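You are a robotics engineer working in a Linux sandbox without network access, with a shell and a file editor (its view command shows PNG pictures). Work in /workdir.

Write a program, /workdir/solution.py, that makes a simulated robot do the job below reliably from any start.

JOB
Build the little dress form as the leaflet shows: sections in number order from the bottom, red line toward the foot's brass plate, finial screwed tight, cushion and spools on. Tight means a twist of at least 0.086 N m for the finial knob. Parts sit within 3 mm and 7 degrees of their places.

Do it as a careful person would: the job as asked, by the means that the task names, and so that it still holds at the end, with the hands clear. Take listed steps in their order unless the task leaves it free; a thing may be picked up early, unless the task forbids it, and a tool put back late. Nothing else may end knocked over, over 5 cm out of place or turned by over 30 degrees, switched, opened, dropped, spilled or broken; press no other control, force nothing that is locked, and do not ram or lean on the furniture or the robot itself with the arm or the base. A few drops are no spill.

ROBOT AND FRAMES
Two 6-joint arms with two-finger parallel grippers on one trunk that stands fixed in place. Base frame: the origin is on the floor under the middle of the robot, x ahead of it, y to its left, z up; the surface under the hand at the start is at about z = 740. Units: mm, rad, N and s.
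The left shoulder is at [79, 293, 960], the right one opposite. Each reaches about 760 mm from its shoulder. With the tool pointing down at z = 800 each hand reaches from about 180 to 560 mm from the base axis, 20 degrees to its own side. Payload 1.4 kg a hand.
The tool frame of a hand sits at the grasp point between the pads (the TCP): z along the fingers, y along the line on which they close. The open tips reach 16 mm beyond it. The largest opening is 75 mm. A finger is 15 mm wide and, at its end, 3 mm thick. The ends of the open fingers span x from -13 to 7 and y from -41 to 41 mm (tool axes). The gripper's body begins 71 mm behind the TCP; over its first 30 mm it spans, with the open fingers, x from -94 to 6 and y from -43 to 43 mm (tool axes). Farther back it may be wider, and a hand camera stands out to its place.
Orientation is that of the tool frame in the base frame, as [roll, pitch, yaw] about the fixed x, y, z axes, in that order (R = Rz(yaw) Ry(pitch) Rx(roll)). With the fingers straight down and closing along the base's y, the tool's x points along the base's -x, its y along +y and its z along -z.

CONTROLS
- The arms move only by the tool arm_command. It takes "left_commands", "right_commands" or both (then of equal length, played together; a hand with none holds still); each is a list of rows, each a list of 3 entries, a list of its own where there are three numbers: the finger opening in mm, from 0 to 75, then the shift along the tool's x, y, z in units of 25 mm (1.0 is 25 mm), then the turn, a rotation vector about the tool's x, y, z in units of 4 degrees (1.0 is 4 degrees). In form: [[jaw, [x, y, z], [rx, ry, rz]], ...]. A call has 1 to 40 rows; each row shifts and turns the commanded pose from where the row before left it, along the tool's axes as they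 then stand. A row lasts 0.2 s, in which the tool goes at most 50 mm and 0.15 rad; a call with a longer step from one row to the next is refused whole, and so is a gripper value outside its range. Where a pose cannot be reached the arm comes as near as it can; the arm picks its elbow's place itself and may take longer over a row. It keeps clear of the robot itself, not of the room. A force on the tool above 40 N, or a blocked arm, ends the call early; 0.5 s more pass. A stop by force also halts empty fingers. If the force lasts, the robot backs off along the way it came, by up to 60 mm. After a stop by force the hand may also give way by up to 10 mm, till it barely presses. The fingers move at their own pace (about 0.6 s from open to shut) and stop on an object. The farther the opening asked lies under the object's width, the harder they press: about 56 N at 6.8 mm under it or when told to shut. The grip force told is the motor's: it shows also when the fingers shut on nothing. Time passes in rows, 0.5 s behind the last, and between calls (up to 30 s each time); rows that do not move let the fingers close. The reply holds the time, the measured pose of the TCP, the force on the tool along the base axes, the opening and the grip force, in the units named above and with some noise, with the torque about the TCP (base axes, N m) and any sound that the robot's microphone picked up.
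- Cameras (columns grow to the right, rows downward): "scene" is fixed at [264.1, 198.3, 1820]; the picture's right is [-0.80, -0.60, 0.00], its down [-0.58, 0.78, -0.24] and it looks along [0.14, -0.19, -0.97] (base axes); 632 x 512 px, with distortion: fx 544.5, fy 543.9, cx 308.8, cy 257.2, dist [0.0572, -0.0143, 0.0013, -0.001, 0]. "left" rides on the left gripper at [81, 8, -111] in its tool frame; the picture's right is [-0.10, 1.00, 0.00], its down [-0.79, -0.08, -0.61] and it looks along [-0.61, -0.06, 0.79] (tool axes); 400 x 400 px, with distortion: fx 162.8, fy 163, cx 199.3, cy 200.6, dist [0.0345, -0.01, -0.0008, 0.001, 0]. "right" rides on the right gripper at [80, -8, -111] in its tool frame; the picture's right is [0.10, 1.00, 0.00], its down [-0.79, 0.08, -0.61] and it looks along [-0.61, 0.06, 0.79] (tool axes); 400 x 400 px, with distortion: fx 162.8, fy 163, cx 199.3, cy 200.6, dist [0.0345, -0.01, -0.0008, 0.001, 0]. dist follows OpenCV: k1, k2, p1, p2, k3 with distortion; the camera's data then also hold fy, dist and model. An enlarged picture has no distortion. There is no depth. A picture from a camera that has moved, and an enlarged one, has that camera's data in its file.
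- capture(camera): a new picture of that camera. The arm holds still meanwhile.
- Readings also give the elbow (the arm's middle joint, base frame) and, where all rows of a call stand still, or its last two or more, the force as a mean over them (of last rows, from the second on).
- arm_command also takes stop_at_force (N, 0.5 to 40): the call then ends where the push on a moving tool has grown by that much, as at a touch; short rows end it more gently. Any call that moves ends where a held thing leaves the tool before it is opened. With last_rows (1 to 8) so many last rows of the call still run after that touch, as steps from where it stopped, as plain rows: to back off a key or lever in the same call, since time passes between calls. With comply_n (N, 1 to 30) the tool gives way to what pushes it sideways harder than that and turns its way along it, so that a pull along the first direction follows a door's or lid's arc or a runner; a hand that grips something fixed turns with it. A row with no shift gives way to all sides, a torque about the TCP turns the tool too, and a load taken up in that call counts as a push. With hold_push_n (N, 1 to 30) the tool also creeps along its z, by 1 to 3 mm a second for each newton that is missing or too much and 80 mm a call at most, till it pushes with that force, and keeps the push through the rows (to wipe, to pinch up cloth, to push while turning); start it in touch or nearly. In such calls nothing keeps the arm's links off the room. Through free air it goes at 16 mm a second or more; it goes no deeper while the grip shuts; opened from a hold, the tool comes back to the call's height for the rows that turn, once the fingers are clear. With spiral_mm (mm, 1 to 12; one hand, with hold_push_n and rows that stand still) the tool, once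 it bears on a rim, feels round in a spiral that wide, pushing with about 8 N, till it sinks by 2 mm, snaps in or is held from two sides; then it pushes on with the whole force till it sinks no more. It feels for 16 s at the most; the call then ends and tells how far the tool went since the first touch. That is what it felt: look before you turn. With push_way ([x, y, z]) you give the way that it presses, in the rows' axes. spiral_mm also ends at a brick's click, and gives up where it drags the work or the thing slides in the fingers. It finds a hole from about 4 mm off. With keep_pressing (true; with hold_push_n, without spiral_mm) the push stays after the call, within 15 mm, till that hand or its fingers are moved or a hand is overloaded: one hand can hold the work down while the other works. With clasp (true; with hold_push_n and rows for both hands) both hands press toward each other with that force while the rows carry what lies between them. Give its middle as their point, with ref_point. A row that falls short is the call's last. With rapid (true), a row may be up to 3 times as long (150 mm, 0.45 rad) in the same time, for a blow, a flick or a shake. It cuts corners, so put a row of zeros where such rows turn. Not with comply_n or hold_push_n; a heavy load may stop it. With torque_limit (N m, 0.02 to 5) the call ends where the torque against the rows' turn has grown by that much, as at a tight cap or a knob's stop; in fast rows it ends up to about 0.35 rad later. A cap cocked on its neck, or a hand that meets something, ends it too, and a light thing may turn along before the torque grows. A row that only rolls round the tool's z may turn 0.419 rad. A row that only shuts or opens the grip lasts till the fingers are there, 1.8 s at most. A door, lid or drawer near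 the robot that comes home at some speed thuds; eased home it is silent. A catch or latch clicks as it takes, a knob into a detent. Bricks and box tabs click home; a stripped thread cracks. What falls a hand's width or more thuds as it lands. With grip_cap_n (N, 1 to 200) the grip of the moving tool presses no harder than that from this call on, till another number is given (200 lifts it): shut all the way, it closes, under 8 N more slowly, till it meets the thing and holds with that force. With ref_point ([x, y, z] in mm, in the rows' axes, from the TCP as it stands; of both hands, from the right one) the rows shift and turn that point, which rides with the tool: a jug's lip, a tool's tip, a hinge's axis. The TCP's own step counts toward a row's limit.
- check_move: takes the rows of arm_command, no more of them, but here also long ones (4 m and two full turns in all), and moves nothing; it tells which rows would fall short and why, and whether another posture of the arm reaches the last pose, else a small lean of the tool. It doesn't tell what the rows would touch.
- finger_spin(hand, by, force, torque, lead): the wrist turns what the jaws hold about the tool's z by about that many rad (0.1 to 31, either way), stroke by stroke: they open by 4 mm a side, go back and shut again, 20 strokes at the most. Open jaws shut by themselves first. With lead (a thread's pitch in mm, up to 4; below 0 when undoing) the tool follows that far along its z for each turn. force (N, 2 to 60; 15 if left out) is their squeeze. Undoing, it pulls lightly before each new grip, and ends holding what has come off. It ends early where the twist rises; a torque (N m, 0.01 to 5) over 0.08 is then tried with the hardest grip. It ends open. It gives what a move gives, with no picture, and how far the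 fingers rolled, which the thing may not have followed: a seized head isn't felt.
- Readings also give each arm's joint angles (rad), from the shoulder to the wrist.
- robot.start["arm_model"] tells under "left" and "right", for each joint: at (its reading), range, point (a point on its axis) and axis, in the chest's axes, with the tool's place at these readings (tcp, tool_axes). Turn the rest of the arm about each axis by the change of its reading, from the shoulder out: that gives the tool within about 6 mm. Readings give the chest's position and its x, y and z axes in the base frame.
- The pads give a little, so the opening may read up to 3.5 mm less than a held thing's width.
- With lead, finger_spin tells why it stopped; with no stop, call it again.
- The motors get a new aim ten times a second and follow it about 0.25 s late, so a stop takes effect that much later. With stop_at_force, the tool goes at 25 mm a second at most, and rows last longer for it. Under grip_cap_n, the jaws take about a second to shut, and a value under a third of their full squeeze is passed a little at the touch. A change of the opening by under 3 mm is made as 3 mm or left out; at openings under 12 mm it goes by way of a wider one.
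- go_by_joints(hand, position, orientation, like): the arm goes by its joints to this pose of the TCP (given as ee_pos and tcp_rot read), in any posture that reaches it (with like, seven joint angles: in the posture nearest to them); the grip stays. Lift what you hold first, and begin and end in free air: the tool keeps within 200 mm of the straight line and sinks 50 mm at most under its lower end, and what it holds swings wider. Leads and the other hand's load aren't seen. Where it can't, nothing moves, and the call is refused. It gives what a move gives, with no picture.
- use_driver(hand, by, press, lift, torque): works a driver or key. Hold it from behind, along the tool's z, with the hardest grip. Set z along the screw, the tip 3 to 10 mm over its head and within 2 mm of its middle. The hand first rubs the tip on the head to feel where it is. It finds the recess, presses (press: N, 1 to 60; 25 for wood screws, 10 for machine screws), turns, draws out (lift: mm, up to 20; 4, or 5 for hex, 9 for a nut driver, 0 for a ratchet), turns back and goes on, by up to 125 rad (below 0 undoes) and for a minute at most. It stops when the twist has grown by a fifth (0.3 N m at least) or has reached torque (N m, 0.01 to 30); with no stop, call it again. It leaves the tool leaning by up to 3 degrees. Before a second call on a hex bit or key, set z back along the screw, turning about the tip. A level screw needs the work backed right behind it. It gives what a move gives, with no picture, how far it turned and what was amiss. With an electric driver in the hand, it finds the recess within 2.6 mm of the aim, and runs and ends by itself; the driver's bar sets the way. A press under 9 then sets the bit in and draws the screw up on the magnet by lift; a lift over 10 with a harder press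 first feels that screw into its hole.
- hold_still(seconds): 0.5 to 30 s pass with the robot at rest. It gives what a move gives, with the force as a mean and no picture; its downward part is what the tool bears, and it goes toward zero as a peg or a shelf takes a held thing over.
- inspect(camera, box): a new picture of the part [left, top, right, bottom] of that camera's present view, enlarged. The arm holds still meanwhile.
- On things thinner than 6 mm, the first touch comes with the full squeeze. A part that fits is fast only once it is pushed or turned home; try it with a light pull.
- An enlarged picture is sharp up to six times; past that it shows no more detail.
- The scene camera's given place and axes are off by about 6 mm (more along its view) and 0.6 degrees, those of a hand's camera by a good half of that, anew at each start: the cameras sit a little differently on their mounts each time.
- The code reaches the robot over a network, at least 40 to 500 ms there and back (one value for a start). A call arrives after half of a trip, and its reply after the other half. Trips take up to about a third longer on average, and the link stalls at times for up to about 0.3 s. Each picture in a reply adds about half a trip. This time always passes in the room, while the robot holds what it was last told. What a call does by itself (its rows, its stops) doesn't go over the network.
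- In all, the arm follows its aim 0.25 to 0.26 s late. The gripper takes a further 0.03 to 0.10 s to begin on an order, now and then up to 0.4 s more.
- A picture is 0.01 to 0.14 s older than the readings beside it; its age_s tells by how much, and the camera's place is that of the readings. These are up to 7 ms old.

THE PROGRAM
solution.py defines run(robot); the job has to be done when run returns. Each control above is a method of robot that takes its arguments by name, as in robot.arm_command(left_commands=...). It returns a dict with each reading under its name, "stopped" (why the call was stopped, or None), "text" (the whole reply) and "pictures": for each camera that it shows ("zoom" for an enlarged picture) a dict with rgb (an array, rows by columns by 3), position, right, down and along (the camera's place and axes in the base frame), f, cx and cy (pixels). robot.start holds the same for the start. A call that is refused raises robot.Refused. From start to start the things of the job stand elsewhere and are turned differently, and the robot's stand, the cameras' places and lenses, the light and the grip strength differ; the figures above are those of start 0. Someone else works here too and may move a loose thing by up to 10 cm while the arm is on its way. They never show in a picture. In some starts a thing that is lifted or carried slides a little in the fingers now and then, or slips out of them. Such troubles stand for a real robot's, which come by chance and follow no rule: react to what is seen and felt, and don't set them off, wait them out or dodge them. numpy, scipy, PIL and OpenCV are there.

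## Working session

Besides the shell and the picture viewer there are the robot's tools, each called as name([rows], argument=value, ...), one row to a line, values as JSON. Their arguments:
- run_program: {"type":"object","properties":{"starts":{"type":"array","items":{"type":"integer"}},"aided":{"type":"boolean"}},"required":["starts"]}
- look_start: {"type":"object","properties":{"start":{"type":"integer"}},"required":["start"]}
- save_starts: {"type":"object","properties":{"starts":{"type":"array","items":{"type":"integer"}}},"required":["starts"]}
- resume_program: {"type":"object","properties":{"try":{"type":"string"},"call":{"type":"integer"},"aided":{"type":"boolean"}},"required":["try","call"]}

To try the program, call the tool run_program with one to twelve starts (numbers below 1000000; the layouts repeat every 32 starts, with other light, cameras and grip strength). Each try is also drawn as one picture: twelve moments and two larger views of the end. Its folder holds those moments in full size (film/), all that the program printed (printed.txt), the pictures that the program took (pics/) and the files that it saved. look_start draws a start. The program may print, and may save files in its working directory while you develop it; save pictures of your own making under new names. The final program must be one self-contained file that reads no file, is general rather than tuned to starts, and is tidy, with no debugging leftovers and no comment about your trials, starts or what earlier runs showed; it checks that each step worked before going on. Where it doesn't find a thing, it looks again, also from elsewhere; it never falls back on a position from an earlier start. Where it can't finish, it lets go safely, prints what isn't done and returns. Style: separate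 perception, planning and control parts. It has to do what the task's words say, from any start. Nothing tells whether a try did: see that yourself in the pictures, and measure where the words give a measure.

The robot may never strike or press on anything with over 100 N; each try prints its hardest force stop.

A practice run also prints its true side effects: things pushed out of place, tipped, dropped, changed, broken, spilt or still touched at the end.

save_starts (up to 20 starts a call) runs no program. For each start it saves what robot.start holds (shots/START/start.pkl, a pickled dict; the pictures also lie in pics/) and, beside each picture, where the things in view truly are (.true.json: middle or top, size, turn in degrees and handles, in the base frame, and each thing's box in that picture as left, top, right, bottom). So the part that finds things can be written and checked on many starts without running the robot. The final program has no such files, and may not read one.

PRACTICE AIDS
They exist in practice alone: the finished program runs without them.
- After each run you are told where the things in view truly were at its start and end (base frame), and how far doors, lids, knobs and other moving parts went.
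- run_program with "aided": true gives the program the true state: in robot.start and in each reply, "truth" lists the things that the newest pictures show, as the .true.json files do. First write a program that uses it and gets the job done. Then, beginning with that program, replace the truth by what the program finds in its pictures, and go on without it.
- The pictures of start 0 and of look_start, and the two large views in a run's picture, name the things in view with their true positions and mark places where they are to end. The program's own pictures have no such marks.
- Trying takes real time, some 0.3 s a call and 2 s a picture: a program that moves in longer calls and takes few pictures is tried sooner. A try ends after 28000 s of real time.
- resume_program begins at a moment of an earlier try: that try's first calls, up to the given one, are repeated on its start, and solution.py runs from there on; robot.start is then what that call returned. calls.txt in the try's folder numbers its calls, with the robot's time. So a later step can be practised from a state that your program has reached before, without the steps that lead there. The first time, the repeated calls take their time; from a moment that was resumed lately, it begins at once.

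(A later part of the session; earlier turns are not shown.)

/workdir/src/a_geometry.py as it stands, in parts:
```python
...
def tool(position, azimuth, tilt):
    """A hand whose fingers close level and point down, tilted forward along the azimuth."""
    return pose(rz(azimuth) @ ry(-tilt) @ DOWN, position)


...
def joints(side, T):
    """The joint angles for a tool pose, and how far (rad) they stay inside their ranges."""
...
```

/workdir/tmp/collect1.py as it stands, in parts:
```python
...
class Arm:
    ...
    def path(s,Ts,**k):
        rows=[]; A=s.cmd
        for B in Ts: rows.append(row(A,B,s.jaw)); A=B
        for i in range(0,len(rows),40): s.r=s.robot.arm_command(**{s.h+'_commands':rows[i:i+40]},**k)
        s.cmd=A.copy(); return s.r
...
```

```bash
cd /workdir; cut -c1-170 runs/010_start0/log.txt | head -120; tail -12 runs/010_start3/log.txt | cut -c1-330; ls runs/010_start0/pics | tail -4
```

```text
[c4 p1 t5] fingers left q=0.94 n=127 px=0.26 True  chi=3
[c6 p3 t5] identify [412.5 290.  750. ] 31.336584 section 6 0.93 r1.00 | section 2 0.33 r0.88 | section 3 0.31 r0.81 | section 2 0.27 r0.88 
[c7 p4 t5] identify [402.5 155.  750. ] 33.15868 section 2 0.89 r1.00 | section 1 0.47 r0.98 | section 7 0.38 r0.89 | section 2 0.36 r1.00 
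[c8 p5 t5] identify [520.  292.5 750. ] 28.600544 cushion 0.71 r1.00 
[c9 p6 t5] identify [475.  477.5 750. ] 12.871177 pole 0.69 r1.00 | pole 0.64 r1.00 | pole 0.51 r1.00 
[c10 p7 t5] identify [425.  547.5 750. ] 6.9171724 [] 
[c11 p8 t5] identify [407.5  17.5 750. ] 31.71186 hem board 0.93 r1.00 | hem board 0.64 r1.00 
[c12 p9 t5] identify [500. 560. 750.] 6.929949 [] 
[c13 p10 t5] identify [615.  317.5 750. ] 31.045437 section 2 0.20 r0.77 | section 1 0.15 r0.77 | section 6 0.15 r1.00 | section 6 0.15 r1.00 
[c14 p11 t5] identify [440.  657.5 750. ] 39.820732 section 1 0.14 r0.95 | section 2 0.13 r0.87 | section 2 0.13 r0.87 | section 7 0.12 r0.83 
[c15 p12 t5] identify [ 507.5 -167.5  750. ] 29.651966 shoulder 0.92 r1.00 | shoulder 0.47 r1.00 | section 4 0.19 r0.77 | section 4 0.18 r0.77 
[c17 p13 t13] fingers left q=0.96 n=112 px=0.26 True  chi=0
[c18 p14 t13] measure shoulder q=0.60 n=18 px=3.75 True 6.91  chi=3
[c18 p14 t13] measure section 2 q=0.68 n=44 px=2.42 True 1.93  chi=2
[c18 p14 t13] measure hem board q=0.87 n=48 px=2.86 True 1.42  chi=1
[c18 p14 t13] measure section 6 q=0.64 n=40 px=2.11 True 1.32  chi=1
[c18 p14 t13] measure pole q=0.67 n=39 px=1.65 True 1.41  chi=1
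[c18 p14 t13] measure cushion q=0.58 n=19 px=2.54 True 1.19  chi=1
[c19 p15 t13] identify [527.5 432.5 750. ] 27.125713 section 4 0.93 r1.00 | section 4 0.42 r1.00 | section 5 0.25 r0.86 | section 3 0.18 r0.81 
[c20 p16 t13] identify [252.5 295.  750. ] 43.620533 foot 0.12 r1.00 | foot 0.10 r1.00 
[c21 p17 t13] identify [617.5 317.5 750. ] 31.527704 section 7 0.16 r0.80 | section 6 0.16 r1.00 | section 7 0.15 r0.80 | section 5 0.13 r0.86 
[c22 p18 t13] identify [807.5 240.  750. ] 48.776245 shoulder 0.11 r0.74 | shoulder 0.10 r0.74 | foot 0.07 r1.00 | foot 0.06 r1.00 
[c23 p19 t13] identify [582.5 542.5 750. ] 6.521032 [] 
[c24 p20 t13] identify [507.5 557.5 750. ] 6.5614705 foot 0.00 rnan | foot 0.00 rnan 
[c26 p21 t19] fingers left q=0.97 n=114 px=0.26 True  chi=1
[c27 p22 t19] measure section 4 q=0.85 n=70 px=1.72 True 3.34  chi=3
[c27 p22 t19] measure cushion q=0.67 n=39 px=1.80 True 1.38  chi=3
[c28 p23 t19] identify [537.5  75.  750. ] 54.515835 foot 0.69 r1.00 | foot 0.62 r1.00 
[c29 p24 t19] identify [585. 540. 750.] 6.7280507 foot 0.00 rnan | foot 0.00 rnan 
[c30 p25 t19] identify [630.  -22.5 750. ] 12.1341095 finial 0.90 r1.00 
[c31 p26 t19] identify [822.5 -50.  750. ] 49.23689 foot 0.12 r1.00 | foot 0.10 r1.00 
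[c33 p27 t24] measure section 6 q=0.75 n=71 px=1.49 True 2.24  chi=6
[c33 p27 t24] measure pole q=0.75 n=39 px=2.08 True 1.25  chi=1
[c33 p27 t24] measure section 4 q=0.78 n=37 px=2.43 True 1.22  chi=2
[c33 p27 t24] measure cushion q=0.83 n=40 px=1.93 True 1.04  chi=3
[c35 p28 t27] measure foot q=0.86 n=131 px=1.89 True 3.25  chi=2
[c35 p28 t27] measure shoulder q=0.78 n=55 px=1.91 True 2.29  chi=2
[c35 p28 t27] measure cushion q=0.79 n=62 px=1.55 True 1.39  chi=4
[c35 p28 t27] measure finial q=0.98 n=19 px=2.51 True 1.32  chi=1
[c36 p29 t27] identify [ 517.5 -305.   750. ] 35.958424 section 1 0.94 r1.00 | section 2 0.46 r0.95 | section 1 0.42 r1.00 | section 2 0.38 r0.95 
[c37 p30 t27] identify [ 632.5 -232.5  750. ] 16.442804 yellow spool 0.88 r0.92 | shoulder 0.12 r0.99 | section 7 0.11 r0.81 | section 7 0.08 r0.81 
[c38 p31 t27] identify [ 665.  -317.5  750. ] 29.885736 section 7 0.89 r1.00 | section 7 0.51 r1.00 | section 1 0.36 r0.93 | section 2 0.30 r0.90 
[c40 p32 t32] measure foot q=0.82 n=145 px=1.85 True 2.96  chi=3
[c40 p32 t32] measure section 2 q=0.75 n=89 px=1.51 True 1.18  chi=2
[c40 p32 t32] measure hem board q=0.80 n=55 px=2.07 True 0.97  chi=1
[c40 p32 t32] measure finial q=0.93 n=23 px=2.30 True 1.25  chi=0
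[c41 p33 t32] identify [ 260. -145.  750.] 38.062492 hem board 0.12 r1.00 | pole 0.11 r0.73 | hem board 0.10 r1.00 | foot 0.07 r0.82 
[c42 p34 t32] identify [ 330.  -177.5  750. ] 14.406124 hem board 0.05 r0.77 | section 1 0.04 r1.00 | section 1 0.03 r1.00 | hem board 0.02 r0.77 
[c43 p35 t32] identify [ 257.5 -232.5  750. ] 41.852596 section 1 0.13 r0.94 | section 2 0.08 r0.87 | hem board 0.07 r0.94 | section 7 0.07 r0.80 
[c44 p36 t32] identify [ 257.5 -260.   750. ] 41.238583 hem board 0.12 r0.78 | section 1 0.11 r0.91 | section 1 0.09 r0.91 | section 2 0.08 r0.86 
[c46 p37 t36] measure shoulder q=0.79 n=37 px=2.38 True 2.56  chi=3
[c46 p37 t36] measure hem board q=0.79 n=88 px=1.43 True 1.16  chi=0
[c46 p37 t36] measure section 7 q=0.62 n=22 px=3.14 True 1.84  chi=1
[c46 p37 t36] measure yellow spool q=0.73 n=27 px=2.69 True 1.30  chi=0
[c46 p37 t36] measure finial q=0.90 n=29 px=1.57 True 1.20  chi=0
[c47 p38 t36] identify [ 400.  -122.5  750. ] 27.854172 section 3 0.94 r1.00 | section 3 0.37 r1.00 | section 7 0.27 r0.98 | section 2 0.25 r0.89 
[c48 p39 t36] identify [ 330.  -182.5  750. ] 14.388431 foot 0.04 r1.00 | foot 0.04 r1.00 
[c51 p40 t44] fingers right q=1.00 n=118 px=0.26 True  chi=1
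[c52 p41 t44] measure foot q=0.87 n=86 px=2.80 True 35.92  chi=4
[c52 p41 t44] measure shoulder q=0.79 n=41 px=2.48 True 6.43  chi=5
[c52 p41 t44] measure section 1 q=0.72 n=37 px=2.59 True 4.89  chi=2
[c52 p41 t44] measure hem board q=0.88 n=62 px=2.28 True 2.29  chi=2
[c52 p41 t44] measure section 7 q=0.82 n=33 px=3.15 True 3.11  chi=3
[c52 p41 t44] measure section 3 q=0.83 n=55 px=2.19 True 1.61  chi=2
[c52 p41 t44] measure yellow spool q=0.92 n=27 px=3.07 True 1.63  chi=0
[c52 p41 t44] measure finial q=0.80 n=13 px=3.19 True 1.41  chi=1
[c53 p42 t44] identify [ 377.5 -335.   750. ] 25.467463 section 5 0.83 r1.00 | section 3 0.42 r0.82 | section 5 0.37 r1.00 | section 3 0.34 r0.82 
[c54 p43 t44] identify [ 335.  -177.5  750. ] 12.361377 neck 0.97 r1.00 
[c55 p44 t44] identify [ 412.5 -197.5  750. ] 14.4026785 blue spool 0.90 r1.00 | yellow spool 0.60 r0.76 
[c57 p45 t49] fingers right q=1.00 n=117 px=0.26 True  chi=1
[c58 p46 t49] measure foot q=0.80 n=56 px=3.54 True 4.43  chi=2
[c58 p46 t49] measure shoulder q=0.53 n=23 px=2.63 True 1.89  chi=4
[c58 p46 t49] measure section 1 q=0.88 n=53 px=2.38 True 1.74  chi=2
[c58 p46 t49] measure section 2 q=0.85 n=44 px=3.18 True 1.82  chi=2
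[c58 p46 t49] measure hem board q=0.89 n=49 px=2.83 True 1.28  chi=1
[c58 p46 t49] measure section 7 q=0.76 n=33 px=2.94 True 1.73  chi=2
[c58 p46 t49] measure section 3 q=0.74 n=39 px=2.41 True 1.16  chi=1
[c58 p46 t49] measure section 6 q=0.59 n=22 px=3.65 True 1.47  chi=1
[c58 p46 t49] measure pole q=0.74 n=20 px=4.14 True 1.60  chi=0
[c58 p46 t49] measure section 4 q=0.69 n=18 px=4.53 True 1.50  chi=1
[c58 p46 t49] measure section 5 q=0.77 n=61 px=1.69 True 1.15  chi=2
[c58 p46 t49] measure cushion q=0.71 n=15 px=4.12 True 1.17  chi=1
[c58 p46 t49] measure yellow spool q=0.75 n=21 px=3.06 True 1.20  chi=1
[c58 p46 t49] measure blue spool q=0.76 n=35 px=2.20 True 0.90  chi=1
[c58 p46 t49] measure neck q=0.91 n=31 px=1.99 True 0.92  chi=1
[c60 p47 t52] fingers right q=0.98 n=115 px=0.26 True  chi=0
[c61 p48 t52] measure shoulder q=0.82 n=76 px=1.56 True 2.97  chi=3
[c61 p48 t52] measure section 1 q=0.82 n=85 px=1.64 True 1.48  chi=1
[c61 p48 t52] measure section 7 q=0.86 n=48 px=2.39 True 1.43  chi=2
[c61 p48 t52] measure yellow spool q=0.79 n=34 px=2.28 True 1.13  chi=1
[c61 p48 t52] measure finial q=0.91 n=18 px=2.41 True 1.34  chi=1
[c63 p49 t55] measure shoulder q=0.85 n=91 px=1.33 True 2.42  chi=1
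[c63 p49 t55] measure section 1 q=0.68 n=54 px=1.91 True 1.22  chi=1
[c63 p49 t55] measure section 7 q=0.68 n=32 px=2.53 True 1.36  chi=1
[c63 p49 t55] measure section 5 q=0.60 n=61 px=1.48 True 1.14  chi=4
[c63 p49 t55] measure yellow spool q=0.76 n=32 px=2.11 True 1.04  chi=2
[c63 p49 t55] measure blue spool q=0.71 n=65 px=1.15 True 0.84  chi=3
[c63 p49 t55] measure finial q=0.95 n=42 px=1.39 True 1.20  chi=1
[c65 p50 t58] measure foot q=0.11 n=15 px=2.05 False 2.96  chi=1
[c65 p50 t58] measure shoulder q=0.13 n=13 px=1.49 False 2.54  chi=1
[c65 p50 t58] measure section 7 q=0.12 n=9 px=2.23 False 2.92  chi=1
[c65 p50 t58] measure section 4 q=0.08 n=4 px=2.42 False 3.98  chi=1
[c65 p50 t58] measure cushion q=0.14 n=6 px=2.24 False 3.45  chi=1
[c65 p50 t58] measure yellow spool q=0.07 n=3 px=2.17 False 2.78  chi=1
[c65 p50 t58] measure finial q=0.08 n=2 px=2.44 False 2.88  chi=1
[c67 p51 t62] measure foot q=0.83 n=95 px=2.42 True 3.67  chi=5
[c67 p51 t62] measure section 2 q=0.83 n=36 px=2.73 True 1.65  chi=1
[c67 p51 t62] measure hem board q=0.88 n=56 px=2.17 True 1.24  chi=1
[c67 p51 t62] measure section 3 q=0.82 n=92 px=1.54 True 1.22  chi=2
[c67 p51 t62] measure section 6 q=0.54 n=19 px=3.31 True 1.35  chi=1
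[c67 p51 t62] measure finial q=0.98 n=27 px=2.07 True 1.17  chi=0
[c69 p52 t64] measure foot q=0.86 n=153 px=1.80 True 2.45  chi=5
[c69 p52 t64] measure section 2 q=0.89 n=52 px=2.30 True 1.13  chi=2
[c69 p52 t64] measure hem board q=0.87 n=85 px=1.56 True 0.91  chi=1
[c69 p52 t64] measure section 6 q=0.54 n=21 px=3.02 True 1.08  chi=1
[c69 p52 t64] measure pole q=0.93 n=21 px=3.80 True 1.28  chi=1
[c69 p52 t64] measure cushion q=0.43 n=12 px=3.02 False 0.91  chi=1
[c70 p52 t69] COMPARE gauge [2.7 2.6 6.3] worst 1.0 mm yaw 0.6 [] 
[c70 p52 t69] left [10.2, 7.1, 0.2, 5.1, 14.0, 48.7, 0.0, 0.3, 0.5, 12.0, 9.7, 0.0, -3.2, -0.8, 0.3, -0.2, -0.6, -1.2, -0.0, 0.0, 0.0, -0.0, 0.0, -0.0, 3.7, 2.1, -0.2, 0.
[c70 p52 t69] right [-0.2, -0.2, -8.7, -40.0, -42.6, 18.6, 0.0, 0.7, 0.3, 8.4, 11.3, 0.0, -4.0, -1.7, -0.8, -0.4, -1.2, -0.5, 0.0, -0.0, -0.0, -0.0, -0.0, -0.0, -7.1, -1.
[c74 p58 t51] measure shoulder q=0.82 n=43 px=2.33 True 3.52  chi=6
[c74 p58 t51] measure section 2 q=0.79 n=43 px=2.49 True 1.65  chi=3
[c74 p58 t51] measure section 3 q=0.81 n=79 px=1.66 True 1.25  chi=3
[c74 p58 t51] measure section 4 q=0.85 n=36 px=2.71 True 1.74  chi=1
[c74 p58 t51] measure cushion q=0.75 n=39 px=2.06 True 0.98  chi=3
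[c76 p59 t52] measure shoulder q=0.80 n=62 px=1.72 True 2.30  chi=2
[c76 p59 t52] measure section 2 q=0.76 n=53 px=2.02 True 1.17  chi=1
[c76 p59 t52] measure section 6 q=0.63 n=29 px=2.66 True 1.15  chi=1
[c77 p59 t57] COMPARE gauge [ 8.5 -0.   9. ] worst 0.8 mm yaw 0.9 [] 
[c77 p59 t57] left [4.1, 9.9, -3.7, -18.2, -5.6, 38.5, 0.0, 0.6, 0.4, 8.0, 12.0, 0.0, -2.7, -0.9, 0.1, -0.4, -0.6, -0.8, -0.0, -0.0, -0.0, -0.0, 0.0, 0.0, 2.6, 0.4, 2.0, 0.3, -16.6, 0.0, -1.4, 1.9, -0.4, 3.2, -1.1, -2.2] 
[c77 p59 t57] right [1.5, 0.2, -8.0, -54.9, -25.0, -46.3, 0.0, 0.5, 0.3, 10.1, 11.3, 0.0, -2.3, -0.9, -0.0, 0.6, -1.0, -1.0, 0.0, -0.0, -0.0, -0.0, -0.0, 0.0, -2.6, 0.0, 1.7, 0.5, -6.6, 0.0, 1.2, -1.4, 3.3, -0.1, -0.2, -0.7] 
[c77 p59 t57] cpu 11.09 
078_right.json
078_right.png
080_right.json
080_right.png
```

```bash
cd /workdir; python3 - <<'E'
import sys; sys.path.insert(0,'src')
from h_job import *
np.set_printoptions(precision=2,suppress=True,linewidth=170)
for x in (335,360,385,410,440):
    b=math.atan2(300,x-60)
    print('x',x,'r',round(math.hypot(300,x-60)))
    for tilt in(0.25,0.38,0.5,0.6):
        print('  tilt',tilt,'sec az90',np.array([joints('right',tool((x,0,z),math.pi/2,tilt))[1] for z in(780,870,1000,1020,1060)]),'az0',np.array([joints('right',tool((x,0,z),0,tilt))[1] for z in(780,870,1000,1020,1060)]),'finial',np.array([joints('right',tool((x,0,1058),b+d,tilt))[1] for d in(0,.5,.8,1.1)]),np.round(joints('right',tool((x,0,1095),b,tilt))[1],2))
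E
```

```text
x 335 r 407
  tilt 0.25 sec az90 [ 0.99  0.69  0.18  0.08 -0.18] az0 [ 0.97  0.67  0.16  0.06 -0.2 ] finial [-0.06 -0.11 -0.18 -0.28] -0.34
  tilt 0.38 sec az90 [1.14 0.83 0.33 0.24 0.04] az0 [ 1.11  0.8   0.3   0.21 -0.  ] finial [ 0.2   0.13  0.02 -0.13] -0.04
  tilt 0.5 sec az90 [1.09 0.96 0.46 0.38 0.2 ] az0 [1.12 0.92 0.42 0.33 0.15] finial [ 0.4   0.31  0.17 -0.03] 0.22
  tilt 0.6 sec az90 [1.01 1.08 0.58 0.5  0.32] az0 [1.04 1.02 0.52 0.44 0.26] finial [0.56 0.46 0.29 0.05] 0.4
x 360 r 424
  tilt 0.25 sec az90 [ 0.93  0.64  0.12  0.01 -0.34] az0 [ 0.93  0.64  0.12  0.01 -0.34] finial [-0.27 -0.3  -0.34 -0.39] -0.32
  tilt 0.38 sec az90 [ 1.08  0.78  0.28  0.18 -0.05] az0 [ 1.08  0.78  0.28  0.18 -0.05] finial [ 0.15  0.08 -0.05 -0.25] -0.23
  tilt 0.5 sec az90 [1.16 0.91 0.42 0.33 0.13] az0 [1.16 0.91 0.42 0.33 0.13] finial [ 0.38  0.28  0.13 -0.1 ] 0.18
  tilt 0.6 sec az90 [1.08 1.03 0.53 0.45 0.27] az0 [1.08 1.03 0.53 0.45 0.27] finial [ 0.55  0.44  0.27 -0.  ] 0.37
x 385 r 442
  tilt 0.25 sec az90 [ 0.87  0.59  0.03 -0.12 -0.32] az0 [ 0.89  0.6   0.05 -0.1  -0.31] finial [-0.25 -0.27 -0.31 -0.37] -0.3
  tilt 0.38 sec az90 [ 1.02  0.73  0.21  0.11 -0.26] az0 [ 1.05  0.76  0.25  0.14 -0.24] finial [ 0.08 -0.02 -0.25 -0.34] -0.2
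  tilt 0.5 sec az90 [1.15 0.86 0.36 0.27 0.04] az0 [1.18 0.9  0.4  0.31 0.1 ] finial [ 0.34  0.24  0.07 -0.28] 0.11
  tilt 0.6 sec az90 [1.07 0.97 0.48 0.39 0.19] az0 [1.1  1.03 0.53 0.45 0.26] finial [ 0.52  0.41  0.23 -0.08] 0.34
x 410 r 461
  tilt 0.25 sec az90 [ 0.8   0.52 -0.17 -0.25 -0.31] az0 [ 0.84  0.55 -0.09 -0.22 -0.28] finial [-0.22 -0.25 -0.29 -0.35] -0.27
  tilt 0.38 sec az90 [ 0.95  0.67  0.12 -0.02 -0.25] az0 [ 1.01  0.73  0.19  0.07 -0.21] finial [-0.18 -0.18 -0.23 -0.31] -0.18
  tilt 0.5 sec az90 [ 1.09  0.8   0.29  0.18 -0.19] az0 [1.18 0.88 0.38 0.28 0.02] finial [ 0.29  0.17 -0.05 -0.28] -0.18
  tilt 0.6 sec az90 [1.05 0.91 0.41 0.32 0.09] az0 [1.12 1.02 0.52 0.43 0.23] finial [ 0.49  0.37  0.16 -0.25] 0.29
x 440 r 484
  tilt 0.25 sec az90 [ 0.71  0.42 -0.2  -0.23 -0.29] az0 [ 0.76  0.48 -0.18 -0.19 -0.25] finial [-0.2  -0.23 -0.27 -0.32] -0.25
  tilt 0.38 sec az90 [ 0.86  0.58 -0.18 -0.18 -0.23] az0 [ 0.96  0.68  0.07 -0.18 -0.18] finial [-0.18 -0.18 -0.2  -0.29] -0.18
  tilt 0.5 sec az90 [ 1.    0.72  0.16 -0.01 -0.18] az0 [ 1.13  0.85  0.33  0.21 -0.18] finial [ 0.15 -0.18 -0.18 -0.25] -0.18
  tilt 0.6 sec az90 [ 1.04  0.83  0.31  0.2  -0.18] az0 [1.14 0.99 0.5  0.4  0.15] finial [ 0.44  0.3  -0.03 -0.22] 0.1
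```

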